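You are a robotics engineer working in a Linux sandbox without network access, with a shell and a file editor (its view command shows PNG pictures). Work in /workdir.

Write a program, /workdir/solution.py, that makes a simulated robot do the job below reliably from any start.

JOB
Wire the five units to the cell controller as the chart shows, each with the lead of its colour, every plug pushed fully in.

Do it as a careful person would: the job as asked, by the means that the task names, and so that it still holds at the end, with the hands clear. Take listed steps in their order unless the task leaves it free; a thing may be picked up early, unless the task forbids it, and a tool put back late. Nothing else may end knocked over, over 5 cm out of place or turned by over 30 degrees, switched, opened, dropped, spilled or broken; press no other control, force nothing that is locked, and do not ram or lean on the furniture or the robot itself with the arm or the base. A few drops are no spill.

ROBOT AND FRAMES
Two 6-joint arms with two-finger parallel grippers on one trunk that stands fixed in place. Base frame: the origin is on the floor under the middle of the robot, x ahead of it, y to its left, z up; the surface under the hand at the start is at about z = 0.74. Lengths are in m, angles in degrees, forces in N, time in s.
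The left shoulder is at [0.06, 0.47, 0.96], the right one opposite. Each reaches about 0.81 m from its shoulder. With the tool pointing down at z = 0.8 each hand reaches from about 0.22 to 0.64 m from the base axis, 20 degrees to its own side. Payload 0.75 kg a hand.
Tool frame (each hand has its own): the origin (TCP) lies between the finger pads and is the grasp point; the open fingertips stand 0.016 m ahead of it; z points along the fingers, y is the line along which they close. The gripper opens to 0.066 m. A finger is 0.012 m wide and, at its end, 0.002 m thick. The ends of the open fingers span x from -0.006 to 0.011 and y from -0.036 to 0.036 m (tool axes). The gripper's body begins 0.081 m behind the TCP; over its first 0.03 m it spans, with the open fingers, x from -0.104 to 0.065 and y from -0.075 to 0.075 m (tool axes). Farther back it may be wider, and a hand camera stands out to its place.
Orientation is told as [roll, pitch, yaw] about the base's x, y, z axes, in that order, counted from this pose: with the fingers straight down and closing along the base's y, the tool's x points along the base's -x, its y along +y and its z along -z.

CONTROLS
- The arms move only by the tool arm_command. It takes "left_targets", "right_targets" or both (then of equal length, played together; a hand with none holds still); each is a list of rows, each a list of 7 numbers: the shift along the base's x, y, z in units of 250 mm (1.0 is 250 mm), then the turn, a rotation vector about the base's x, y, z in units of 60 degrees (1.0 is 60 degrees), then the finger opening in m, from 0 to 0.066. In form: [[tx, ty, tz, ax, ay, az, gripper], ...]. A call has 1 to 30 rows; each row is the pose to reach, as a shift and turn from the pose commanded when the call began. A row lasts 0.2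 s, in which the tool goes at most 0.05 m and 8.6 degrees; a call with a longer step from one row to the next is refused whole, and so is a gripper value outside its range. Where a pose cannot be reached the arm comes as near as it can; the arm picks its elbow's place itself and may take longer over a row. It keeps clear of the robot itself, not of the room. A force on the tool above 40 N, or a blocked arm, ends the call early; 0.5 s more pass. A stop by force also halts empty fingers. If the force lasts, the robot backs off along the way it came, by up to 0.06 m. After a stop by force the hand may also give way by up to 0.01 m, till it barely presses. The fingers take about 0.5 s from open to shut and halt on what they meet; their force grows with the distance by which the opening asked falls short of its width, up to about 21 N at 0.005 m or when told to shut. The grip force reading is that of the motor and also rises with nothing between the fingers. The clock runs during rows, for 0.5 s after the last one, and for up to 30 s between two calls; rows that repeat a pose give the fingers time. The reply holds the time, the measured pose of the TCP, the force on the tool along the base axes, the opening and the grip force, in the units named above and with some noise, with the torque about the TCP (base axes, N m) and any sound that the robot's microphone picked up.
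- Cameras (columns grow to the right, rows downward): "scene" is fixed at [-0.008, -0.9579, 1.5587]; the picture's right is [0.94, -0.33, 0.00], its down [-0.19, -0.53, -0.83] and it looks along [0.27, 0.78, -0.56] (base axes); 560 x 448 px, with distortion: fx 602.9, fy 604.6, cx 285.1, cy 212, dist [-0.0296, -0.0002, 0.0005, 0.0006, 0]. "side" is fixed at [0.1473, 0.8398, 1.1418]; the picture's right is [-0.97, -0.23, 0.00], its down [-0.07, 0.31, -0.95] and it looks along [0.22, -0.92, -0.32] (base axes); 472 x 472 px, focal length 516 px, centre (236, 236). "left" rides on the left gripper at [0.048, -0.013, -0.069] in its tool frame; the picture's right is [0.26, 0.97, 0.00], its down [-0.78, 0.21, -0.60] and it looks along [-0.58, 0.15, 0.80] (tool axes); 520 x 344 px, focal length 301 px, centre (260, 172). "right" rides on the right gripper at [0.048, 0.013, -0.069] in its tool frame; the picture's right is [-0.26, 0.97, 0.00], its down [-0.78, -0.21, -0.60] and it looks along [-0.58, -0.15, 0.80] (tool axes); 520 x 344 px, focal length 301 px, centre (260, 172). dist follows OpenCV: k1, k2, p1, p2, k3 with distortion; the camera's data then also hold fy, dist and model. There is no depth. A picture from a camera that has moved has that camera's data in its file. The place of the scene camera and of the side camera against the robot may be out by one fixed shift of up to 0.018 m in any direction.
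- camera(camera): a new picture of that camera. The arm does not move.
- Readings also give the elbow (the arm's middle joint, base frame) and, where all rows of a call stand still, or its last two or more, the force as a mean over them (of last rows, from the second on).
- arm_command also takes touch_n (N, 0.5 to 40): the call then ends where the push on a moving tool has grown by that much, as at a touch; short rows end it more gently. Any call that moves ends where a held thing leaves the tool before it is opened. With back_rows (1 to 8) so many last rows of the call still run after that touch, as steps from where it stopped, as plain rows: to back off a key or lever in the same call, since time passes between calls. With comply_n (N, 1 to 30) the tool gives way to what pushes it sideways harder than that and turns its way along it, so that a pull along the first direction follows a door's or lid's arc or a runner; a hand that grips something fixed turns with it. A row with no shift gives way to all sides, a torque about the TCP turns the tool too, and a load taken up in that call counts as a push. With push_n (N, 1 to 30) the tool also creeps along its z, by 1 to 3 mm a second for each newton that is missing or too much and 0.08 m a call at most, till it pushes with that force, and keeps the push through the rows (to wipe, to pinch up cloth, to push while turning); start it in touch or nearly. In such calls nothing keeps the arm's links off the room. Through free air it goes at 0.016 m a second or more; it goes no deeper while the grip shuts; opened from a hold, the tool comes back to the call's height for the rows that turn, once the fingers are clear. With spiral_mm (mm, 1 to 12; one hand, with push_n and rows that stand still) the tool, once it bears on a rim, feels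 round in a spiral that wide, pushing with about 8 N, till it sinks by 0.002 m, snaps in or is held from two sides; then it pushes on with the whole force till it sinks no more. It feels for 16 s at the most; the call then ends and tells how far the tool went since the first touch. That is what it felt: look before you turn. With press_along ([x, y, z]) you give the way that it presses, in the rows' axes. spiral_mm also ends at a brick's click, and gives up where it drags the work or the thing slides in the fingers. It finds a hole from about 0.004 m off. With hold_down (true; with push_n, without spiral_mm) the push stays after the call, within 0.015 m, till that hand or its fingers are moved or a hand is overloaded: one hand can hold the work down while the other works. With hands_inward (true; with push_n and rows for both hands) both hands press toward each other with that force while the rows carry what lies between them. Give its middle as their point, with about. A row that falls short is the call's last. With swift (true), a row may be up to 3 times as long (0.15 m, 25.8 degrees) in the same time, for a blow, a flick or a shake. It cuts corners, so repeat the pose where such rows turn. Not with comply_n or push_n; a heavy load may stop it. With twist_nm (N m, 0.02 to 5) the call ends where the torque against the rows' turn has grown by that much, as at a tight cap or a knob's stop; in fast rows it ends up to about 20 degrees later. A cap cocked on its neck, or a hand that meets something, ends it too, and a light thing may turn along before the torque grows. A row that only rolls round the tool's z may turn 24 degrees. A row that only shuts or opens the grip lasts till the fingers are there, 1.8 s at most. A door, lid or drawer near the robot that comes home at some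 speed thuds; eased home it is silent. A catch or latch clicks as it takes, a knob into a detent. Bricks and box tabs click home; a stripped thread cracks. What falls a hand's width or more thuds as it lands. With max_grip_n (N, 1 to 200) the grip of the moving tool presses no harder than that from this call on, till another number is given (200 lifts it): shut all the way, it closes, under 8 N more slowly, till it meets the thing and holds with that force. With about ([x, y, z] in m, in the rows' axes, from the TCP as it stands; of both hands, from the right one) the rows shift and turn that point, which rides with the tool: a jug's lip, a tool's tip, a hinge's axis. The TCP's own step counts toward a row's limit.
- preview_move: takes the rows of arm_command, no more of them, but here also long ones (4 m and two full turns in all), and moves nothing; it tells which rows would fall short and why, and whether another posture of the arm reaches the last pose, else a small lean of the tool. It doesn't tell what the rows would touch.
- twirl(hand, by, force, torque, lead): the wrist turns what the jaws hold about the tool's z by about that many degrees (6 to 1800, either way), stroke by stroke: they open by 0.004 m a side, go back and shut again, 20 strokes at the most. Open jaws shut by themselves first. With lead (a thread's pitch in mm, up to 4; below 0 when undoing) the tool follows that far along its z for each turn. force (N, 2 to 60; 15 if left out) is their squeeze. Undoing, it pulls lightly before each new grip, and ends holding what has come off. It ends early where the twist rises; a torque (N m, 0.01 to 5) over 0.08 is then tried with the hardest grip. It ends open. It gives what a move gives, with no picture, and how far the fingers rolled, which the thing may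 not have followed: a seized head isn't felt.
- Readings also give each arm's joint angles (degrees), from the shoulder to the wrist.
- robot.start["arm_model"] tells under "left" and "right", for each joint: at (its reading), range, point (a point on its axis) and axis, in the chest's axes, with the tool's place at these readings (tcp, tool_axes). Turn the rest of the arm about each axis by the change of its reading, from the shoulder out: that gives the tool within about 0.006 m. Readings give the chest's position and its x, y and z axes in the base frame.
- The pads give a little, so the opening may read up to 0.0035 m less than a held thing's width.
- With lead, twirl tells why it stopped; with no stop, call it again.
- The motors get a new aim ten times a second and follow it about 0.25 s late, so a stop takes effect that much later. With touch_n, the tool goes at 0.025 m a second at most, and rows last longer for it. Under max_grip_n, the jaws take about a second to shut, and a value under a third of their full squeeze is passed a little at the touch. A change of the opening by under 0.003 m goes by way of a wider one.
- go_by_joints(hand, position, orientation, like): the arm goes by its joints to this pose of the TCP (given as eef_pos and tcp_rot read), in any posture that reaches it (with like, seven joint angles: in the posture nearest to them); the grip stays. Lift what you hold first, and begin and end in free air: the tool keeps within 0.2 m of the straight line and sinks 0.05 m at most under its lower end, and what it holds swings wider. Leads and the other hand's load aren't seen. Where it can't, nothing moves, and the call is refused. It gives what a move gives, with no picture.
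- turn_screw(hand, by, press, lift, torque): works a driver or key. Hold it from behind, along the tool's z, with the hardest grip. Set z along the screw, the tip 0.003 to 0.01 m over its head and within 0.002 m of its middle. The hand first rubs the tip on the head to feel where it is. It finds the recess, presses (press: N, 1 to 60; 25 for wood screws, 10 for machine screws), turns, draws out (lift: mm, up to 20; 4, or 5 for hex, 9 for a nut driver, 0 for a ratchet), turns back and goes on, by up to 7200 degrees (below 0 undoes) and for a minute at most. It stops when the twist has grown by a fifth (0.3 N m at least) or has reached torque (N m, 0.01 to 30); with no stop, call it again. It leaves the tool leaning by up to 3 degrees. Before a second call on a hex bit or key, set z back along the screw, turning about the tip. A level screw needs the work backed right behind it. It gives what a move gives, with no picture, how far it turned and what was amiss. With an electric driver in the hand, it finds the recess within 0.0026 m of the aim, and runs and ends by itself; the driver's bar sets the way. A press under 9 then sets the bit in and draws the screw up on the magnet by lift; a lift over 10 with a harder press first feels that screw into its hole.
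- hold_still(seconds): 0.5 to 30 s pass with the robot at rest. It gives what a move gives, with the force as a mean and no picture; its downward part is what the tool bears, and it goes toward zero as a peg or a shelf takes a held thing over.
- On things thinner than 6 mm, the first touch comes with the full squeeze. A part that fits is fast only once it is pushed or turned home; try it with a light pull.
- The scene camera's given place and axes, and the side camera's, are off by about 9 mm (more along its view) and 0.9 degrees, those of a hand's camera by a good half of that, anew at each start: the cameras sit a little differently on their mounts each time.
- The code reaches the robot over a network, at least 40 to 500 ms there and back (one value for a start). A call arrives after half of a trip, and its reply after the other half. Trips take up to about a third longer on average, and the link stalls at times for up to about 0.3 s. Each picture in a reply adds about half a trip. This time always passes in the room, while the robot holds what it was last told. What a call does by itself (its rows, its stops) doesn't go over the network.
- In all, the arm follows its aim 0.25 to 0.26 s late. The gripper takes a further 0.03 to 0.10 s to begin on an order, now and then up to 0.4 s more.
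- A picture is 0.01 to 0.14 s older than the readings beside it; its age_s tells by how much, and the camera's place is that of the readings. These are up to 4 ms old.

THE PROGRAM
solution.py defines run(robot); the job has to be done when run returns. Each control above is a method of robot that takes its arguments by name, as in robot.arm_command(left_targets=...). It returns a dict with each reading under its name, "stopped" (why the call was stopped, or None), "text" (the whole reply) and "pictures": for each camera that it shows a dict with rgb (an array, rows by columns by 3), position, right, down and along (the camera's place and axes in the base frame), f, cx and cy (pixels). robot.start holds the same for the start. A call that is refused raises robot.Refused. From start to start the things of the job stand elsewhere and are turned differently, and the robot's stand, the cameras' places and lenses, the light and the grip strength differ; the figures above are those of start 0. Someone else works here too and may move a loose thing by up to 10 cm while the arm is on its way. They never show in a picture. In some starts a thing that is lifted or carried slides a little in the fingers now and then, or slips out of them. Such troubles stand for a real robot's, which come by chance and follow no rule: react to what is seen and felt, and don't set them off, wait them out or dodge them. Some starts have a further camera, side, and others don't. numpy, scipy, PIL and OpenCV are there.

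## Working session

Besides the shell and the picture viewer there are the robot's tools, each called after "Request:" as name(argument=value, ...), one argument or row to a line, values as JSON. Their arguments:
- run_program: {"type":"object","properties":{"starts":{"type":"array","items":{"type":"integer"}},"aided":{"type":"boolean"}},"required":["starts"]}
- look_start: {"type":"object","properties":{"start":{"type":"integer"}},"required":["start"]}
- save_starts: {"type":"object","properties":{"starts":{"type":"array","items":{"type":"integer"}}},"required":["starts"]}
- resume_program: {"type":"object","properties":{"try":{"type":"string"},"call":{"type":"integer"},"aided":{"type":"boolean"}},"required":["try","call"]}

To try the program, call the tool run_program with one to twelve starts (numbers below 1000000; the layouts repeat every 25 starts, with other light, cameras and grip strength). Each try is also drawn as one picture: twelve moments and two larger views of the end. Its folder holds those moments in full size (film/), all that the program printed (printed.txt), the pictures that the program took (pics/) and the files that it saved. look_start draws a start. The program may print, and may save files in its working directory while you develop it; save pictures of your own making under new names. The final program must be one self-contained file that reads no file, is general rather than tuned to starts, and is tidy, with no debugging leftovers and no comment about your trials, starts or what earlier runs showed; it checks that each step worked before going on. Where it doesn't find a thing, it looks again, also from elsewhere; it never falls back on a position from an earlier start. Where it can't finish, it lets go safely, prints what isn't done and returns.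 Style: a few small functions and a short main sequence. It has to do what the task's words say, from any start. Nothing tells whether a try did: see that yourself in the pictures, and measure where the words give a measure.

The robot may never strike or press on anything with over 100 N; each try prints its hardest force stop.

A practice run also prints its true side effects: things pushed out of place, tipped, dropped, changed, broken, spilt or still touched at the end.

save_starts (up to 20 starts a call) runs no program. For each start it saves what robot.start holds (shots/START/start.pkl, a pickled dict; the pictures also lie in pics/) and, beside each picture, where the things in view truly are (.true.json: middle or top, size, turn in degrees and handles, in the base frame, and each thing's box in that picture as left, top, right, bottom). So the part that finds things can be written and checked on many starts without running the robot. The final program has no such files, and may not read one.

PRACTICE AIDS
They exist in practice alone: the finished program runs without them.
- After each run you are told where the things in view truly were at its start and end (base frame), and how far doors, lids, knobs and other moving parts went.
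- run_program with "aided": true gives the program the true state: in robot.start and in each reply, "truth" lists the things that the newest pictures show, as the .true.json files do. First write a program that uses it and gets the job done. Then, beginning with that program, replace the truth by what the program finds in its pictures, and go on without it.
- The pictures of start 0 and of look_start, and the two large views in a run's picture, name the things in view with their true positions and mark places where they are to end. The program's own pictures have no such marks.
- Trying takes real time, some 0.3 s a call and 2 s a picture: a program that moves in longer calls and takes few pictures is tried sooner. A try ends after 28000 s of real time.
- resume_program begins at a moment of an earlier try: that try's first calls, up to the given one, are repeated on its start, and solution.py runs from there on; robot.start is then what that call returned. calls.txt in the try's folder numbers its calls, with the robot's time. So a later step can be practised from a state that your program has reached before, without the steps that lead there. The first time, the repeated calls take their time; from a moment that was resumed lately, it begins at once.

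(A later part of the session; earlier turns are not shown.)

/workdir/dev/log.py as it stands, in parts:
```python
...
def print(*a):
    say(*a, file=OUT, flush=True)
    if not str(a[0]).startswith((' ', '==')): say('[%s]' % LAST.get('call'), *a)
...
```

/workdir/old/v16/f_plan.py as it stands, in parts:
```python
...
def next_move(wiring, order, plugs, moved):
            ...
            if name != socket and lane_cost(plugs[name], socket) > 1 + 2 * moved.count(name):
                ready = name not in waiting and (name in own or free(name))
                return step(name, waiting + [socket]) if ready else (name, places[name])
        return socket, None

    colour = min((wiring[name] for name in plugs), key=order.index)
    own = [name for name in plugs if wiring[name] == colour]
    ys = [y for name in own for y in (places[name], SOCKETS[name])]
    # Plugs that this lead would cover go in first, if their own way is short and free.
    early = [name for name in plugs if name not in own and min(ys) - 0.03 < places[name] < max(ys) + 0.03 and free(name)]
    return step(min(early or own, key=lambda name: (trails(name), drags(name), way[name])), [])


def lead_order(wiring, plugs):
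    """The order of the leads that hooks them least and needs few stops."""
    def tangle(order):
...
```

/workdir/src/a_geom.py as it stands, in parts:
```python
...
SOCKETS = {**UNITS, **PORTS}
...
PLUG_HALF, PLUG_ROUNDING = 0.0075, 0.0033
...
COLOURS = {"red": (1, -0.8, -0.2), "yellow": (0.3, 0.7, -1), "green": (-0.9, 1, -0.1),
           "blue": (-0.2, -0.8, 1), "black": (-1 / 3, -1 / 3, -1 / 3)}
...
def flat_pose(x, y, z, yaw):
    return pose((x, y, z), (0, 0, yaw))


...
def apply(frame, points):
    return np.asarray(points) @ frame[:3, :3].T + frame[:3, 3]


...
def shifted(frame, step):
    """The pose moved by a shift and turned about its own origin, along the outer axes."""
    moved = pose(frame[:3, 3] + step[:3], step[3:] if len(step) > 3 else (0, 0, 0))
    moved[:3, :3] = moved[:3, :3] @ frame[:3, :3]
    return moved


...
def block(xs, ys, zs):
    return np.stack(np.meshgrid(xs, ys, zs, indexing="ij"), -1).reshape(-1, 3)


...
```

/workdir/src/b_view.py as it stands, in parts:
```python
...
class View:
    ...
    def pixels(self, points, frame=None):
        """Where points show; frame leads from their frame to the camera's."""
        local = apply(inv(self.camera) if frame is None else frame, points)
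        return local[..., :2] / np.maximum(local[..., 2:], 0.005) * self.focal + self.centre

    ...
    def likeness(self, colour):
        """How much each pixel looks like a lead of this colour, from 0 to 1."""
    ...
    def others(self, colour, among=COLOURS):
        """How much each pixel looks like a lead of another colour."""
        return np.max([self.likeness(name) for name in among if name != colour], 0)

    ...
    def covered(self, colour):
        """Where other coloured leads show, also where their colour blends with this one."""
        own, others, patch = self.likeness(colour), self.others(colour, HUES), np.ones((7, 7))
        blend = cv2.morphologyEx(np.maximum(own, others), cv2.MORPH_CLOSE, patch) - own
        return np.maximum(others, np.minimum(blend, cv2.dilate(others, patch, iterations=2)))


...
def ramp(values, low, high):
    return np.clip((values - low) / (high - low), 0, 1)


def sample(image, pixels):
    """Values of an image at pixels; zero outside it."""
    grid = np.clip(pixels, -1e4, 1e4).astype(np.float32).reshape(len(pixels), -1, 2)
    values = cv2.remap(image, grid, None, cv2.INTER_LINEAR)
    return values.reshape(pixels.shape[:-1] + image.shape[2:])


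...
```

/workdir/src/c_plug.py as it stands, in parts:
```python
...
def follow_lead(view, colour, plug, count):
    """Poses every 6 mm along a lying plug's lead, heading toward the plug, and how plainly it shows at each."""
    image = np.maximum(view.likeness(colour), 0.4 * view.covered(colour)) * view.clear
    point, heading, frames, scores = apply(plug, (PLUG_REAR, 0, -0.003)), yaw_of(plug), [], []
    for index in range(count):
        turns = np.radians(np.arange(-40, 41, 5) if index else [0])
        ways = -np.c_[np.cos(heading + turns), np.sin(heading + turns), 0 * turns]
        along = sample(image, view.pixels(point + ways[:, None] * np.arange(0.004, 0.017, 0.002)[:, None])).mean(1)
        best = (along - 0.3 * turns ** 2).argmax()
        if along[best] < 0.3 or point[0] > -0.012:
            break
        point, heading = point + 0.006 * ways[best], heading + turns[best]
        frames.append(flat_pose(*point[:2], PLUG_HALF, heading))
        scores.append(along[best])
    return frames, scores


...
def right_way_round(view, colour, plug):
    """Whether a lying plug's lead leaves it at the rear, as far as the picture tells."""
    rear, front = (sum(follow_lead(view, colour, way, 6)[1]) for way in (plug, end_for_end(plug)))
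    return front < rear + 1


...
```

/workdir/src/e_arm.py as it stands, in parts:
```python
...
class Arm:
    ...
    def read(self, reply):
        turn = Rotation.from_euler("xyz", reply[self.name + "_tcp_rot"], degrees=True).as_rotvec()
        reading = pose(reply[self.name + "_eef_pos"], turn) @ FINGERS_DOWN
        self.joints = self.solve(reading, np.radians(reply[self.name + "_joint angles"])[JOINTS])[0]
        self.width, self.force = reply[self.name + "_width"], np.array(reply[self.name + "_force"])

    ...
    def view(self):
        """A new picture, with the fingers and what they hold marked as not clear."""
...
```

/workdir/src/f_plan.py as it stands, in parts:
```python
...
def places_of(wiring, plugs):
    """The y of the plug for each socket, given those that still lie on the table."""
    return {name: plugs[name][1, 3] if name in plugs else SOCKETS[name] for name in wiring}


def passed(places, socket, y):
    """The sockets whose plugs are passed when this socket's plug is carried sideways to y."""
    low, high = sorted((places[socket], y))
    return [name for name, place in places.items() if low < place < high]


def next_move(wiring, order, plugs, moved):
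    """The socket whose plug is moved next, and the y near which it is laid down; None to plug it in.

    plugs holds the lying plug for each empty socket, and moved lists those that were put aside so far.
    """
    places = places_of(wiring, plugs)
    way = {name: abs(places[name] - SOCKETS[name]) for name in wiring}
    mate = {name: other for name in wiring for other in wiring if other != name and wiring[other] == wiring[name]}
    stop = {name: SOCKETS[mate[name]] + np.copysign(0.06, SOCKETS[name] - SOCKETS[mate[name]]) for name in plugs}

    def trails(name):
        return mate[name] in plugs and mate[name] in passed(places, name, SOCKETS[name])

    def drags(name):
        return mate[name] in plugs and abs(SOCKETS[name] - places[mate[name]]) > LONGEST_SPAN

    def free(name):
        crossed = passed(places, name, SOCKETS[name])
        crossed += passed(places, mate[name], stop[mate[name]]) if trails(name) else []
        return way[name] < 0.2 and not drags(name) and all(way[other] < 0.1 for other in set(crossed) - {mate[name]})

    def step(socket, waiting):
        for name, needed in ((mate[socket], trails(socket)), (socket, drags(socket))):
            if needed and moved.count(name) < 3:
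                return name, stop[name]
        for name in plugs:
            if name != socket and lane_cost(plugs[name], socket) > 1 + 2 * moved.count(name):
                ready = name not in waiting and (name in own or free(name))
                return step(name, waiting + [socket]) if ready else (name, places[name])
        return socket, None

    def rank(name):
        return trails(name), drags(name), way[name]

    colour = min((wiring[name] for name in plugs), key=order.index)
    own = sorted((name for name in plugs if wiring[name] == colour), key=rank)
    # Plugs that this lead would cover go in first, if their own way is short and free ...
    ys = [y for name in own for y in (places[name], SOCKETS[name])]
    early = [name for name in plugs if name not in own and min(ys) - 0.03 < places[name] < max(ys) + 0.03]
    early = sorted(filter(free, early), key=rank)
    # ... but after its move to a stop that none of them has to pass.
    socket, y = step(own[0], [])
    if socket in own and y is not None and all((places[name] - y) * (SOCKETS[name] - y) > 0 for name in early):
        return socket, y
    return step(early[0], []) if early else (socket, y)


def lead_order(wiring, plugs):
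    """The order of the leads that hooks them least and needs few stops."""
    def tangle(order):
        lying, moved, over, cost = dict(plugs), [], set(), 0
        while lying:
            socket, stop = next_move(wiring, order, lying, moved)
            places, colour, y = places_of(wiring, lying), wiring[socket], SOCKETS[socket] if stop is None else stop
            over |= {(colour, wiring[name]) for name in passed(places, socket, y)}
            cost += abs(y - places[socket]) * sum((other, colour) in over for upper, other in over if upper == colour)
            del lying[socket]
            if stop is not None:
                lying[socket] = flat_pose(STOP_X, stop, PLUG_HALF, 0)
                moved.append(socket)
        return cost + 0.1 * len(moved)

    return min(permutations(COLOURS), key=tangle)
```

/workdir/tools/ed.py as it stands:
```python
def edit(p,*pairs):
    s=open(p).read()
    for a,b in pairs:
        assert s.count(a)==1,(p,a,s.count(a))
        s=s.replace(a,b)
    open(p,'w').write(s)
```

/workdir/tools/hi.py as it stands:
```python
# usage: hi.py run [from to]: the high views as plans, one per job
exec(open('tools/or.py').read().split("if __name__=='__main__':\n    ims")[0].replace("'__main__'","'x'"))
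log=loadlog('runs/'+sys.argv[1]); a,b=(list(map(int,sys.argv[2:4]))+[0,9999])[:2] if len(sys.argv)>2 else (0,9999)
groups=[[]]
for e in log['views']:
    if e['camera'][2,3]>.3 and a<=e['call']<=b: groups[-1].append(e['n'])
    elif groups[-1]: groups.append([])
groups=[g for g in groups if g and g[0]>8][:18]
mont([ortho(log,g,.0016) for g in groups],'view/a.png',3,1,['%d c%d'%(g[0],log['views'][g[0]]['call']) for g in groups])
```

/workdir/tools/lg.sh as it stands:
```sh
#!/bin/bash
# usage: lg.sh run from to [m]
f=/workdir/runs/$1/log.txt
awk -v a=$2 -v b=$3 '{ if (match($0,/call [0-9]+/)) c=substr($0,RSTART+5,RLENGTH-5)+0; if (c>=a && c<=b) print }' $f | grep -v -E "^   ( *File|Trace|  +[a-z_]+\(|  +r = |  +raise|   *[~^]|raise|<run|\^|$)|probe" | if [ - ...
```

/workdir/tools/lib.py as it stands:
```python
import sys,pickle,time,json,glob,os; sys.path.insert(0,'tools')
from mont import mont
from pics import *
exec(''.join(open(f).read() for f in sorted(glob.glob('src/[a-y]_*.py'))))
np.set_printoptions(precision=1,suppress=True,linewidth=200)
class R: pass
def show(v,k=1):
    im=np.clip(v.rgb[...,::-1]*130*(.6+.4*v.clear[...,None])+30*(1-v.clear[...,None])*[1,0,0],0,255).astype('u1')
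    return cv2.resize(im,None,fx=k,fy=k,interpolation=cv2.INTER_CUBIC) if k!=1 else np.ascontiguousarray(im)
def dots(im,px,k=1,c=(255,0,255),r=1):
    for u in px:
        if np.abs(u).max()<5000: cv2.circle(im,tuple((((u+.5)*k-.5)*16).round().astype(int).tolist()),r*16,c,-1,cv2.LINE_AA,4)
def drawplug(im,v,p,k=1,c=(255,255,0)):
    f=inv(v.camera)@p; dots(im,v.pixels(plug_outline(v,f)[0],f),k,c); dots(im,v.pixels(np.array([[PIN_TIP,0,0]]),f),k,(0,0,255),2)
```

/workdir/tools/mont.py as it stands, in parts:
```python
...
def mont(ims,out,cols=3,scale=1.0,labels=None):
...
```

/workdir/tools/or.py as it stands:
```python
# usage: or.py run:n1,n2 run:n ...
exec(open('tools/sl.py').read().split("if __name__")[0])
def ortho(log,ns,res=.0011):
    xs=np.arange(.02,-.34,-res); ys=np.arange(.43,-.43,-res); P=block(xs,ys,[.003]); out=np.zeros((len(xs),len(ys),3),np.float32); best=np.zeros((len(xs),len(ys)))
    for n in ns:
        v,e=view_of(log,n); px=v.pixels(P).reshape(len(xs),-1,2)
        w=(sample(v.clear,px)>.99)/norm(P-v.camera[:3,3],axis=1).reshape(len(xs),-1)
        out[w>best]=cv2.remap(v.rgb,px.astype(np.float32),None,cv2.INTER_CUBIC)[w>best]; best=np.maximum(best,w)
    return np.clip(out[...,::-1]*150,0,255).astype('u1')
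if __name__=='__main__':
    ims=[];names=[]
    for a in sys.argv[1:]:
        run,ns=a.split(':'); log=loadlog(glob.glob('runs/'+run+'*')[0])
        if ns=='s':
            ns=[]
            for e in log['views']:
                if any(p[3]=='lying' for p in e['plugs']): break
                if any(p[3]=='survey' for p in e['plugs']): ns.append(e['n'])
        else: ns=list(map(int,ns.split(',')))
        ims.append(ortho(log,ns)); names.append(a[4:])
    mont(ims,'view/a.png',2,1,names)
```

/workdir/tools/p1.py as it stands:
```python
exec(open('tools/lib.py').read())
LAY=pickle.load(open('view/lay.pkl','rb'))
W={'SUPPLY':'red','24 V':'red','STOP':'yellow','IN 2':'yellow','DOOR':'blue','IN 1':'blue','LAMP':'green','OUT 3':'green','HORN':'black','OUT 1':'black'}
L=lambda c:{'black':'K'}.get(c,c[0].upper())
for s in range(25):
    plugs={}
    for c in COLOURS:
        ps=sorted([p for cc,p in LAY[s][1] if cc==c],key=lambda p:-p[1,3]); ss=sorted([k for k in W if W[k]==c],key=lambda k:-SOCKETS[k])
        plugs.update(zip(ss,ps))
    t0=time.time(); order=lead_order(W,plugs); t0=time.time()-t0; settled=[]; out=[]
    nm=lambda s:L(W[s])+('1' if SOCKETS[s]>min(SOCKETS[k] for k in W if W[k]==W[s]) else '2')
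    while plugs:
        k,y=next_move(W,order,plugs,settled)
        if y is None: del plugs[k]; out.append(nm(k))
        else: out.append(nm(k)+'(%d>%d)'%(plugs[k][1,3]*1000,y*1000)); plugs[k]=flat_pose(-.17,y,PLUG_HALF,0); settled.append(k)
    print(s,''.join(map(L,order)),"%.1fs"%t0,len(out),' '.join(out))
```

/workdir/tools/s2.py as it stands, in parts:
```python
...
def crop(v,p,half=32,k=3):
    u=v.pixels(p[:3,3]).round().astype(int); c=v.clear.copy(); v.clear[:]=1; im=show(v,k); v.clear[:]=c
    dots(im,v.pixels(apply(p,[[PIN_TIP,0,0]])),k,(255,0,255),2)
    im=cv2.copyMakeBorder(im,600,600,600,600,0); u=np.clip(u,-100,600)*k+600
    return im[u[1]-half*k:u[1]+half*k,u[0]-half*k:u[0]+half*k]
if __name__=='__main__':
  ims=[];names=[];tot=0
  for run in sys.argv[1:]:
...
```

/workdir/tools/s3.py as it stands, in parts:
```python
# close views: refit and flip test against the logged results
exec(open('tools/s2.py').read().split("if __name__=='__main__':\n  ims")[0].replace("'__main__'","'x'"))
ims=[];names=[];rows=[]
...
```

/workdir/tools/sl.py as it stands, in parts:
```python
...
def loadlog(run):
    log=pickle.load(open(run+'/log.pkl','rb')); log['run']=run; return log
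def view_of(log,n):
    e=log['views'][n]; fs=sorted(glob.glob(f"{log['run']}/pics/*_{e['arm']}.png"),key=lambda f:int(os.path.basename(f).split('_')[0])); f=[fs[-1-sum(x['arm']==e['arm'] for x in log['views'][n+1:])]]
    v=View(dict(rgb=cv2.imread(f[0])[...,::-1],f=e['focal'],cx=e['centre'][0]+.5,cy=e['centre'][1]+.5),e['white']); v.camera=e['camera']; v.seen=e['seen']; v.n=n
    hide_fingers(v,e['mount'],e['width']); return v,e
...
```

View /workdir/view/a.png

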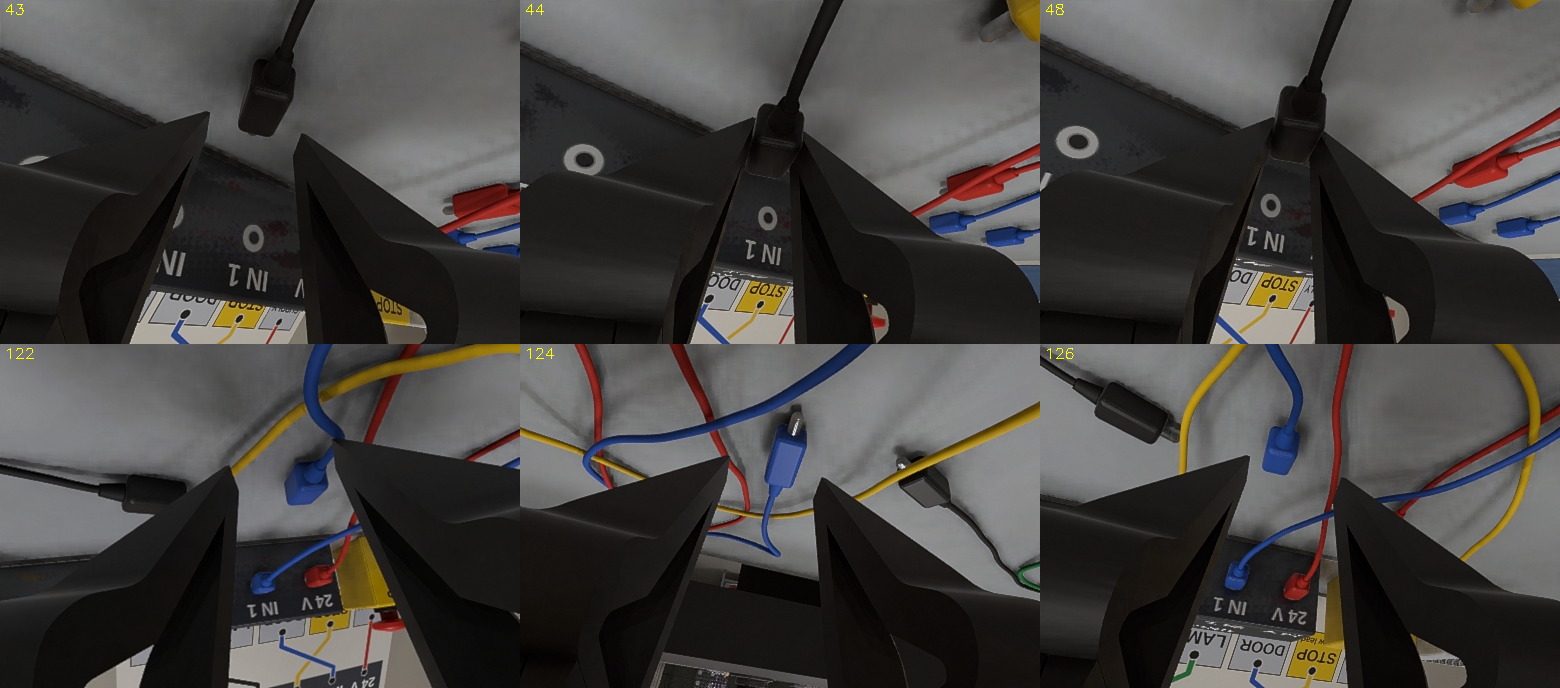

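```bash
cd /workdir; tools/lg.sh 017_start102 190 236 | grep -v survey | cut -c1-130 | head -40; python tools/sl.py 017_start102 57 58 66-72 -r
```

```text
== next_job t=312 call 190
 look 56 l call 192 seen 1 corr [ 0.1 -0.4  0.4 -0.  -0.   0.2] w 65.9
== job STOP None loose red(-89 169 -5) yel(-205 52 10) gre(-123 -300 12) gre(-107 -368 10) blu(-167 312 26) blu(-137 246 23) bla(-
== pick t=316 call 192 left ('yellow', [-206.0, 52.0, 11.0]) 24 0
 look 57 l call 194 seen 1 corr [ 0.2 -0.   0.7  0.1  0.1  0.1] w 31.6
   lying yellow [-203.9   52.3    7.6    0.2    0.5   10.3] tip [-180.3   56.6    7.3] 0.91 d [ 1.6 -0.3  0.1  0.3  0.5 -0.3] [0.3
 look 58 l call 198 seen 1 corr [-0.3 -0.2 -0.7 -0.  -0.   0. ] w 31.9
   lying yellow [-203.9   52.2    7.5   -0.8    0.2    9.8] tip [-180.3   56.3    7.4] 0.90 d [-0.  -0.1  0.  -0.8  0.3 -0.6] [0.3
Trying again: the yellow plug could not be gripped
== recover t=340 call 204
== next_job t=340 call 204
 look 59 l call 206 seen 2 corr [ 0.3 -0.   0.  -0.  -0.1 -0.1] w 65.6
 look 60 r call 208 seen 4 corr [ 0.1 -0.2 -0.3 -0.1  0.  -0.1] w 66.0
 look 61 l call 210 seen 2 corr [ 0.3  0.  -0.7 -0.  -0.  -0. ] w 65.6
 look 62 r call 212 seen 3 corr [-0.1  0.  -0.1 -0.   0.1  0.1] w 66.0
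 look 63 l call 214 seen 2 corr [ 0.1  0.1  0.2  0.  -0.  -0. ] w 65.6
 look 64 r call 216 seen 4 corr [-0.3 -0.   0.6  0.  -0.1 -0. ] w 66.0
 look 65 l call 218 seen 4 corr [-0.4 -0.1  0.1 -0.  -0.   0. ] w 65.6
== job STOP None loose red(-89 169 -5) yel(-206 48 8) gre(-123 -300 12) gre(-106 -369 8) blu(-167 312 26) blu(-138 245 28) bla(-87
== pick t=372 call 218 left ('yellow', [-206.0, 49.0, 8.0]) 24 1
 look 66 l call 220 seen 1 corr [-0.3 -0.2  0.3 -0.1  0.1  0. ] w 31.6
   lying yellow [-204.7   48.3    7.5    0.1    0.3    7.6] tip [-180.9   51.5    7.4] 0.92 d [ 1.4 -0.6  0.   0.1  0.3 -0.7] [0.3
 look 67 l call 224 seen 1 corr [-0.2 -0.1 -0.  -0.  -0.   0. ] w 32.0
   lying yellow [-205.    48.4    7.6   -1.     0.2    7.1] tip [-181.2   51.4    7.5] 0.87 d [-0.3  0.1  0.1 -1.   0.3 -0.5] [0.3
 look 68 l call 229 seen 1 corr [ 0.1  0.1  0.2 -0.   0.1  0. ] w 14.2
   held yellow [-214.5   47.7   42.7   -1.5    1.3    7.7] tip [-190.7   50.9   42.1] 0.88 d [ 0.1  0.   1.6 -1.7  1.3  0.2] [0.32
== draw_out t=390 call 229 left yellow 12
== plug_in t=390 call 229 left STOP 24 0
 look 69 l call 231 seen 1 corr [-0.9  0.3  0.4  0.   0.2 -0.1] w 14.1
   held yellow [-68.9 206.9  53.4  -1.5   2.4   0.5] tip [-44.9 207.1  52.4] 0.88 d [-0.6 -0.1  0.4 -0.4  1.4  0.7] [0.476, 0.187,
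== enter t=393 call 231 left STOP 0 (0, 0)
 look 70 l call 233 seen 0 corr [0. 0. 0. 0. 0. 0.] w 14.0
   held yellow [-41.3 215.3  45.7  -0.4  -0.1   0.3] tip [-17.3 215.4  45.7] 0.86 d [-0.4 -0.2  0.4 -0.2 -0.   0.2] [0.504, 0.196,
 look 71 l call 236 seen 1 corr [ 1.2  0.7 -1.   0.  -0.1 -0.5] w 14.0
   held yellow [-28.5 216.   41.7  -0.   -0.6  -0.5] tip [ -4.5 215.8  41.9] 0.85 d [-0.   0.  -0.   0.2 -0.4 -0. ] [0.516, 0.196,
```

View /workdir/view/a.png

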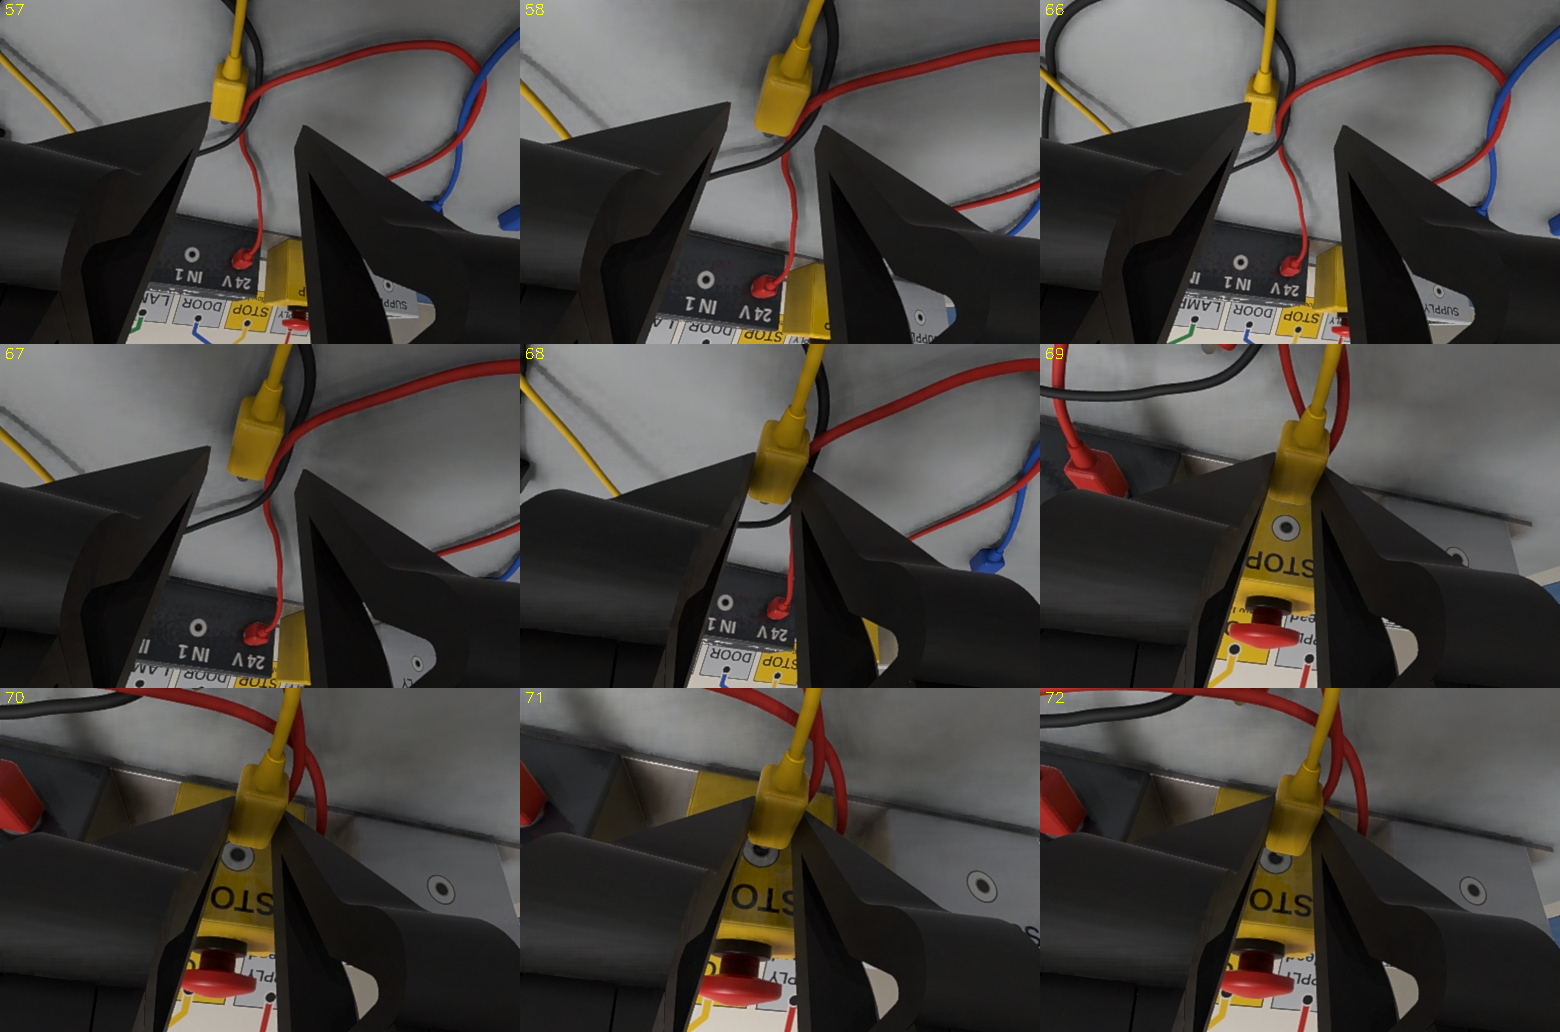

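```bash
cd /workdir; python tools/hi.py 017_start108; python - <<'E'
import cv2
a=cv2.imread('view/a.png'); cv2.imwrite('view/a.png',cv2.resize(a,None,fx=.8,fy=.8,interpolation=cv2.INTER_AREA))
E
grep "== job" runs/017_start108/log.txt | cut -c8-22 | tr '\n' '|'; echo; tools/lg.sh 017_start112 372 412 m | grep -v "survey\|look" | cut -c1-150 | head -50
```

```text
LAMP None loose|IN 2 -0.1038903|OUT 3 None loos|HORN -0.0849999|STOP 0.08499999|OUT 1 None loos|HORN None loose|24 V None loose|STOP 0.08499999|IN 2 None loose|DOOR 0.015 loos|IN 1 None loose|DOOR None loose|SUPPLY None loo|STOP None loose|STOP None loose|
   lying blue [-144.7  183.2    7.2   -0.9    0.8  -24.8] tip [-122.9  173.2    7. ] 0.87 d [-0.2  0.2 -0.3 -1.1  0.6  0. ] [0.35, 0.214, 0.747] -115.
     move l   [-1.  -0.8 -0.6 -0.3 -0.2 -0. ] q [120.  -8.  22.  27.] F [ 1.8 -1.5  4.2]
     move l   [-0.2 -0.   1.  -0.2 -0.   0.1] q [120.  -8.  22.  27.] F [-7.1  6.5  5.1]
     grip 0.0 w 13.8
     move l   [ 0.6 -1.5  2.3 -0.1 -0.1  0.2] q [123.  -8.  27.  28.] F [ 2.1 -1.7 -9. ]
   held blue [-158.5  188.8   44.7   -1.     2.7  -23.7] tip [-136.6  179.2   43.7] 0.78 d [-0.4  0.5 -0.8 -1.4  2.6  0.9] [0.336, 0.219, 0.785] -115.
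== draw_out t=696 call 379 left blue 1
     move l   [ 7.  -0.6 -1.4  0.8 -1.4  1.1] q [ 96. -13.  78.  53.] F [-2.1  4.3 -6.5]
== set_down t=699 call 380 left blue [-150.    15.     7.5    0.     0.     0. ]
     move l   [-4.6  5.2 -9.3  0.8 -0.3  0.1] q [ 85. -16.  49.  72.] F [0.3 0.8 4.4]
   held blue [-154.8   20.5   29.     0.8    0.5   -0.1] tip [-130.8   20.5   28.8] 0.82 d [-0.4 -0.2  0.8  0.   0.7 -0.2] [0.34, 0.051, 0.769] -91.0 
     move l   [-0.6 -1.6 -0.2  0.1  0.3 -0.4] q [ 83. -16.  47.  72.] F [-6.  10.4  3.6]
     move l   [-0.7 -0.5  0.9 -0.4 -0.1 -0.3] q [ 84. -17.  45.  73.] F [ 0.3 -1.   4.1]
     move l  0 [ 0.3  0.1 -0.  -0.1 -0.1  0.1] q [ 84. -17.  45.  73.] F [ 2.3 -2.2  0.8]
     grip 0.026 w 26.0
     move l   [ 0.3  0.3 -3.1  0.3  0.3 -0. ] q [ 86. -16.  48.  73.] F [  7.  -14.   -7.9]
== next_job t=711 call 387
     move l   [ 1.8 -4.7  6.8 -0.7  0.4  0. ] q [ 86. -15. 101.  36.] F [-2.8  1.9 -6.1]
== job IN 1 None loose blu(-22 389 49) blu(-150 15 0)
== put_aside t=714 call 389 ('blue', [-23.0, 390.0, 49.0]) IN 1 13
== pull_back t=714 call 389 ('blue', [-23.0, 390.0, 49.0])
     move l   [ 1.1 -2.2 -1.   0.   0.5 -0. ] q [ 88. -15. 100.  37.] F [ 7.  -5.7  6.1]
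     move l   [-6.6  3.5  0.   0.8  0.3 -0.1] q [123.  -1.  32.  66.] F [ 2.6 -2.   5.4]
     move l   [-1.9  1.1  2.7  0.   0.2  0.3] q [123.  -0.  30.  65.] F [-11.9   6.4  20.6]
STOP stopped in row 1 (left hand): the force on the tool passed its limit at 40 N (the readings are from after the stop); the commanded pose is now th
     grip 0.0 w 14.7
     move l   [ 6.1 -5.4 -0.4 -1.2 -0.2  0.3] q [128.   2.  26.  39.] F [-1.9  4.1 22. ]
     move l  0 [-0.   0.   0.2 -0.1  0.1 -0.1] q [128.   2.  26.  39.] F [-6.4  6.8  9.9]
     grip 0.02 w 19.4
     move l   [ 4.2 -2.  -2.1 -0.1 -0.1 -0.2] q [129.   2.  31.  40.] F [ 8.3 -6.4 -8.2]
Trying again: the blue plug was out of reach
== recover t=734 call 398
== next_job t=734 call 398
     move l   [ 2.9 -2.5 -0.6 -0.1 -0.6  0.9] q [ 88. -16. 100.  38.] F [-1.8  2.8 -2.6]
== job IN 1 None loose blu(-59 321 48) blu(-150 15 0)
== put_aside t=738 call 400 ('blue', [-59.0, 321.0, 49.0]) IN 1 11
== pull_back t=738 call 400 ('blue', [-59.0, 321.0, 49.0])
     move l   [ 2.2 -3.  -2.1  0.4  0.1 -0. ] q [89. -8. 97. 32.] F [ 3.2 -3.9  3.1]
     move l   [-8.   2.8 -3.4  0.6  0.4 -0.9] q [122.  -1.  32.  54.] F [ 1.7 -2.5  5.6]
     move l   [-3.  -0.5  3.   0.1  0.4  0.2] q [121.  -0.  31.  54.] F [-18.4   9.3  19.3]
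STOP stopped in row 1 (left hand): the force on the tool passed its limit at 40 N (the readings are from after the stop); the commanded pose is now th
     grip 0.0 w 3.9
     move l   [ 3.   1.3 -0.  -0.  -0.2  0.1] q [130.  -0.  26.  40.] F [-3.5  4.9 14.2]
     move l  0 [ 0.4 -0.3  0.3 -0.3  0.1 -0.6] q [130.   0.  26.  39.] F [-6.2  2.9  0.5]
     grip 0.02 w 19.8
     move l   [ 3.  -1.3  0.7 -0.   0.  -0.5] q [131.  -0.  32.  40.] F [ 7.6 -5.2 -9.1]
Trying again: the blue plug was out of reach
== recover t=756 call 409
== next_job t=756 call 409
     move l   [ 3.  -2.7  0.8  0.  -0.5  0.7] q [89. -8. 97. 33.] F [-6.4  7.7 -6.2]
```

View /workdir/view/a.png

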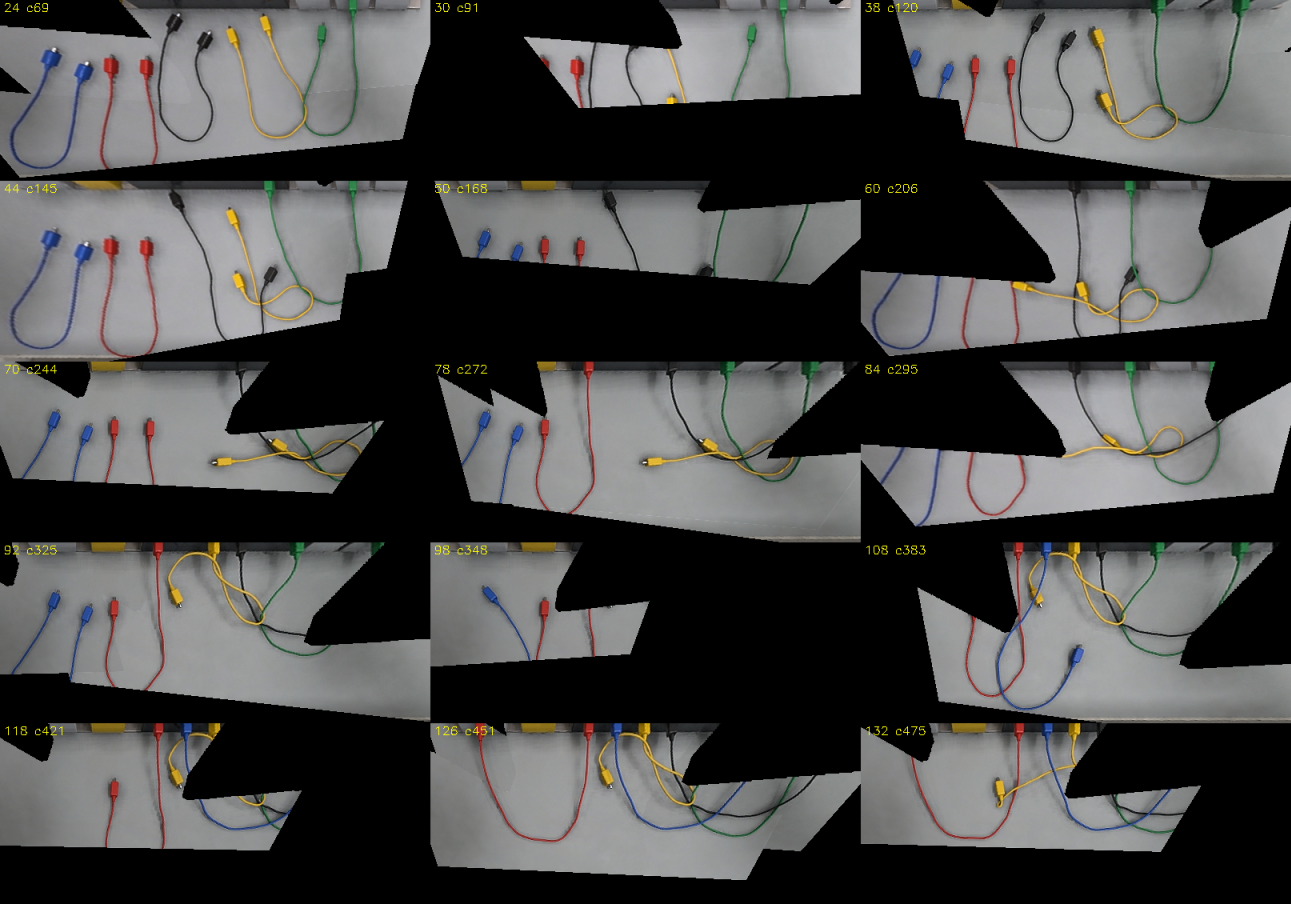

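```bash
cd /workdir; python - <<'E'
exec(open('tools/ed.py').read())
s=open('src/f_plan.py').read()
a=s.index("    colour = min((wiring[name] for name in plugs), key=order.index)"); b=s.index("def lead_order")
s=s[:a]+'''    # Plugs that this lead would cover go in first, if their own way is short and free.
    ys = [y for name in own for y in (places[name], SOCKETS[name])]
    early = [name for name in plugs if name not in own and min(ys) - 0.03 < places[name] < max(ys) + 0.03]
    return step(min([*filter(free, early)] or own, key=rank), [])


'''+s[b:]
open('src/f_plan.py','w').write(s)
edit('src/f_plan.py',('''    stop = {name: SOCKETS[mate[name]] + np.copysign(0.06, SOCKETS[name] - SOCKETS[mate[name]]) for name in plugs}

''','''    colour = min((wiring[name] for name in plugs), key=order.index)
    own = [name for name in plugs if wiring[name] == colour]

    def stop(name):
        """Just past the socket of the lead's other plug, and past any plug there that has to come the other way."""
        side = np.sign(SOCKETS[name] - SOCKETS[mate[name]])
        past = [side * places[other] + 0.03 for other in plugs if name in own and other not in own
                and side * (places[other] - SOCKETS[other]) > 0 and abs(places[other] - SOCKETS[mate[name]]) < 0.11]
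        return side * max([side * SOCKETS[mate[name]] + 0.06] + past)

'''),("stop[mate[name]])","stop(mate[name]))"),("return name, stop[name]","return name, stop(name)"))
edit('src/b_view.py',('''        return np.max([self.likeness(name) for name in among if name != colour], 0)''',
'''        images = [self.likeness(name) for name in among if name != colour]
        return np.max(images, 0) * (ramp(self.tint, 0.22, 0.3) if colour == "black" else 1)'''))
edit('src/c_plug.py',("np.maximum(view.likeness(colour), 0.4 * view.covered(colour)) * view.clear","np.maximum(view.likeness(colour) * view.clear, 0.4 * np.maximum(view.covered(colour), 1 - view.clear))"),
("return front < rear + 1","return front < rear + 1.4"))
E
cat > tools/p2.py <<'E'
exec(open('tools/p1.py').read().split("for s in range(25)")[0])
from collections import Counter
rng=np.random.default_rng(1)
for s in range(25):
    C=Counter()
    for t in range(6):
        plugs={}
        for c in COLOURS:
            ps=sorted([shifted(p,np.r_[rng.normal(0,.005,2),0]*(t>0)) for cc,p in LAY[s][1] if cc==c],key=lambda p:-p[1,3]); ss=sorted([k for k in W if W[k]==c],key=lambda k:-SOCKETS[k])
            plugs.update(zip(ss,ps))
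        order=lead_order(W,plugs); settled=[]; out=[]; over=set()
        nm=lambda s:L(W[s])+('1' if SOCKETS[s]>min(SOCKETS[k] for k in W if W[k]==W[s]) else '2')
        while plugs:
            k,y=next_move(W,order,plugs,settled)
            over|={(W[k],W[n]) for n in passed(places_of(W,plugs),k,SOCKETS[k] if y is None else y)}
            if y is None: del plugs[k]; out.append(nm(k))
            else: out.append(nm(k).lower()+('>' if abs(y-plugs[k][1,3])>.001 else '')); plugs[k]=flat_pose(-.17,y,PLUG_HALF,0); settled.append(k)
        C[''.join(map(L,order))+''.join(' !'+L(a)+L(b) for a,b in over if a<=b and (b,a) in over)]+=1
        if t==0: first=' '.join(out)
    print(s,dict(C),first)
E
python tools/p2.py
cat > /tmp/z.py <<'E'
exec(open('tools/s2.py').read().split("if __name__=='__main__':\n  ims")[0].replace("'__main__'","'x'"))
def around(v,c,p):
    top=block(np.linspace(-0.012,0.011,12),np.linspace(-0.005,0.005,6),[PLUG_HALF])
    side=block(np.linspace(-0.024,-0.004,6),[-.0125,-.0095,.0095,.0125],[-.006,-.002,.002])
    im=v.others(c)*cv2.erode(v.clear,np.ones((7,7)))
    return sample(im,v.pixels(apply(p,top))),sample(im,v.pixels(apply(p,side)))
ims=[];names=[];n=0
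for run in sorted(glob.glob('runs/01[67]_*')):
    log=loadlog(run); V=log['views']
    for i,e in enumerate(V[:-1]):
        k=lambda e:[p for p in e['plugs'] if p[3]=='held']
        if k(e) and not k(V[i-1]):
            n+=1; v,_=view_of(log,i); c,p=k(e)[0][:2]; a=around(v,c,p); b=None
            if max(a[0].mean(),a[1].mean())>.03:
                if k(V[i+1]): b=around(view_of(log,i+1)[0],c,k(V[i+1])[0][1])
                ims.append(crop(v,p,85,1)); names.append('%s %d %d %d'%(run[-3:],i,a[0].mean()*100,a[1].mean()*100)+(' > %d %d'%tuple(np.minimum(x,y).mean()*100 for x,y in zip(a,b)) if b else ''))
print(n,len(ims)); mont(ims[:45],'view/a.png',9,1,names)
E
python /tmp/z.py
```

```text
0 {'YGKBR !RY': 6} R2 k2 K1 y1> Y2 Y1 G2 G1 K2 b2> B1 B2 R1
1 {'YGKBR !RY': 6} R2 y1> K1 Y2 Y1 G2 G1 K2 b2> R1 B1 B2
2 {'YGKBR !RY': 6} R2 k2> K1 y1> Y2 r1 Y1 G1 G2 K2 b2> B1 B2 R1
3 {'YGKBR !RY': 6} R2 r1 Y1 k2 K1 Y2 G1 G2 K2 b2> R1 B1 B2
4 {'YGKBR !RY': 6} K1 R2 y1> Y2 b2 Y1 G1 G2 K2 b2> B1 B2 R1
5 {'YGKBR !RY': 6} K1 r1 R2 y1> Y2 Y1 G1 G2 K2 b2> R1 B1 B2
6 {'YGKBR !RY': 6} R2 Y1 k2 K1 Y2 G1 G2 K2 b2> B1 B2 R1
7 {'YGKBR !RY': 6} R2 k2 K1 y1> Y2 Y1 G2 G1 K2 b2> B1 B2 R1
8 {'YGKBR !RY': 6} R2 y1> k2> K1 Y2 Y1 G2 G1 K2 b2> B1 B2 R1
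9 {'YGKBR !RY': 6} K1 R2 y1> Y2 Y1 G1 G2 K2 b2> B1 B2 R1
10 {'YGKBR !RY': 6} R2 k2 K1 y1> G1 Y2 Y1 G2 K2 b2> R1 B1 B2
11 {'YGKBR': 6} R2 k2> K1 y1> Y2 Y1 G2 G1 K2 b2> B1 B2 R1
12 {'RYGKB': 5, 'YGKBR !RY': 1} R2 b2 R1 k2 K1 y1> Y2 Y1 G1 G2 K2 b2> B1 B2
13 {'YGKBR !RY': 6} R2 K1 y1> Y2 Y1 G1 G2 K2 b2> B1 B2 R1
14 {'YGKBR !RY': 6} K1 R2 y1> Y2 Y1 G1 G2 K2 b2> R1 B1 B2
15 {'YGKBR !RY': 5, 'YGKBR': 1} k2> K1 R2 y1> Y2 r1 b2 Y1 G2 G1 K2 b2> B1 B2 R1
16 {'YGKBR !RY': 6} R2 k2 K1 y1> Y2 Y1 G2 G1 K2 b2> B1 B2 R1
17 {'YGKBR !RY': 3, 'YGKBR': 3} R2 k2 K1 y1> Y2 r1 Y1 G2 G1 K2 b2> R1 B1 B2
18 {'YGKBR !RY': 6} r1 R2 k2 K1 y1> Y2 b2 Y1 G1 G2 K2 b2> B1 B2 R1
19 {'YGKBR !RY': 4, 'YKGBR !RY': 2} R2 K1 y1> Y2 r1 Y1 G1 G2 K2 b2> B1 B2 R1
20 {'YGKBR !RY': 6} R2 K1 y1> Y2 r1 Y1 G1 G2 K2 b2> B1 B2 R1
21 {'YGKBR !RY': 6} k2> K1 r1> R2 y1> Y2 Y1 G2 G1 K2 b2> B1 B2 R1
22 {'YGKBR !RY': 6} R2 y1> k2> K1 Y2 r1 Y1 G1 G2 K2 b2> R1 B1 B2
23 {'YGKBR !RY': 6} k2> K1 R2 y1> Y2 Y1 G1 G2 K2 b2> B1 B2 R1
24 {'YGKBR !RY': 6} R2 k2 K1 y1> Y2 Y1 G2 G1 K2 b2> B1 B2 R1
225 38
```

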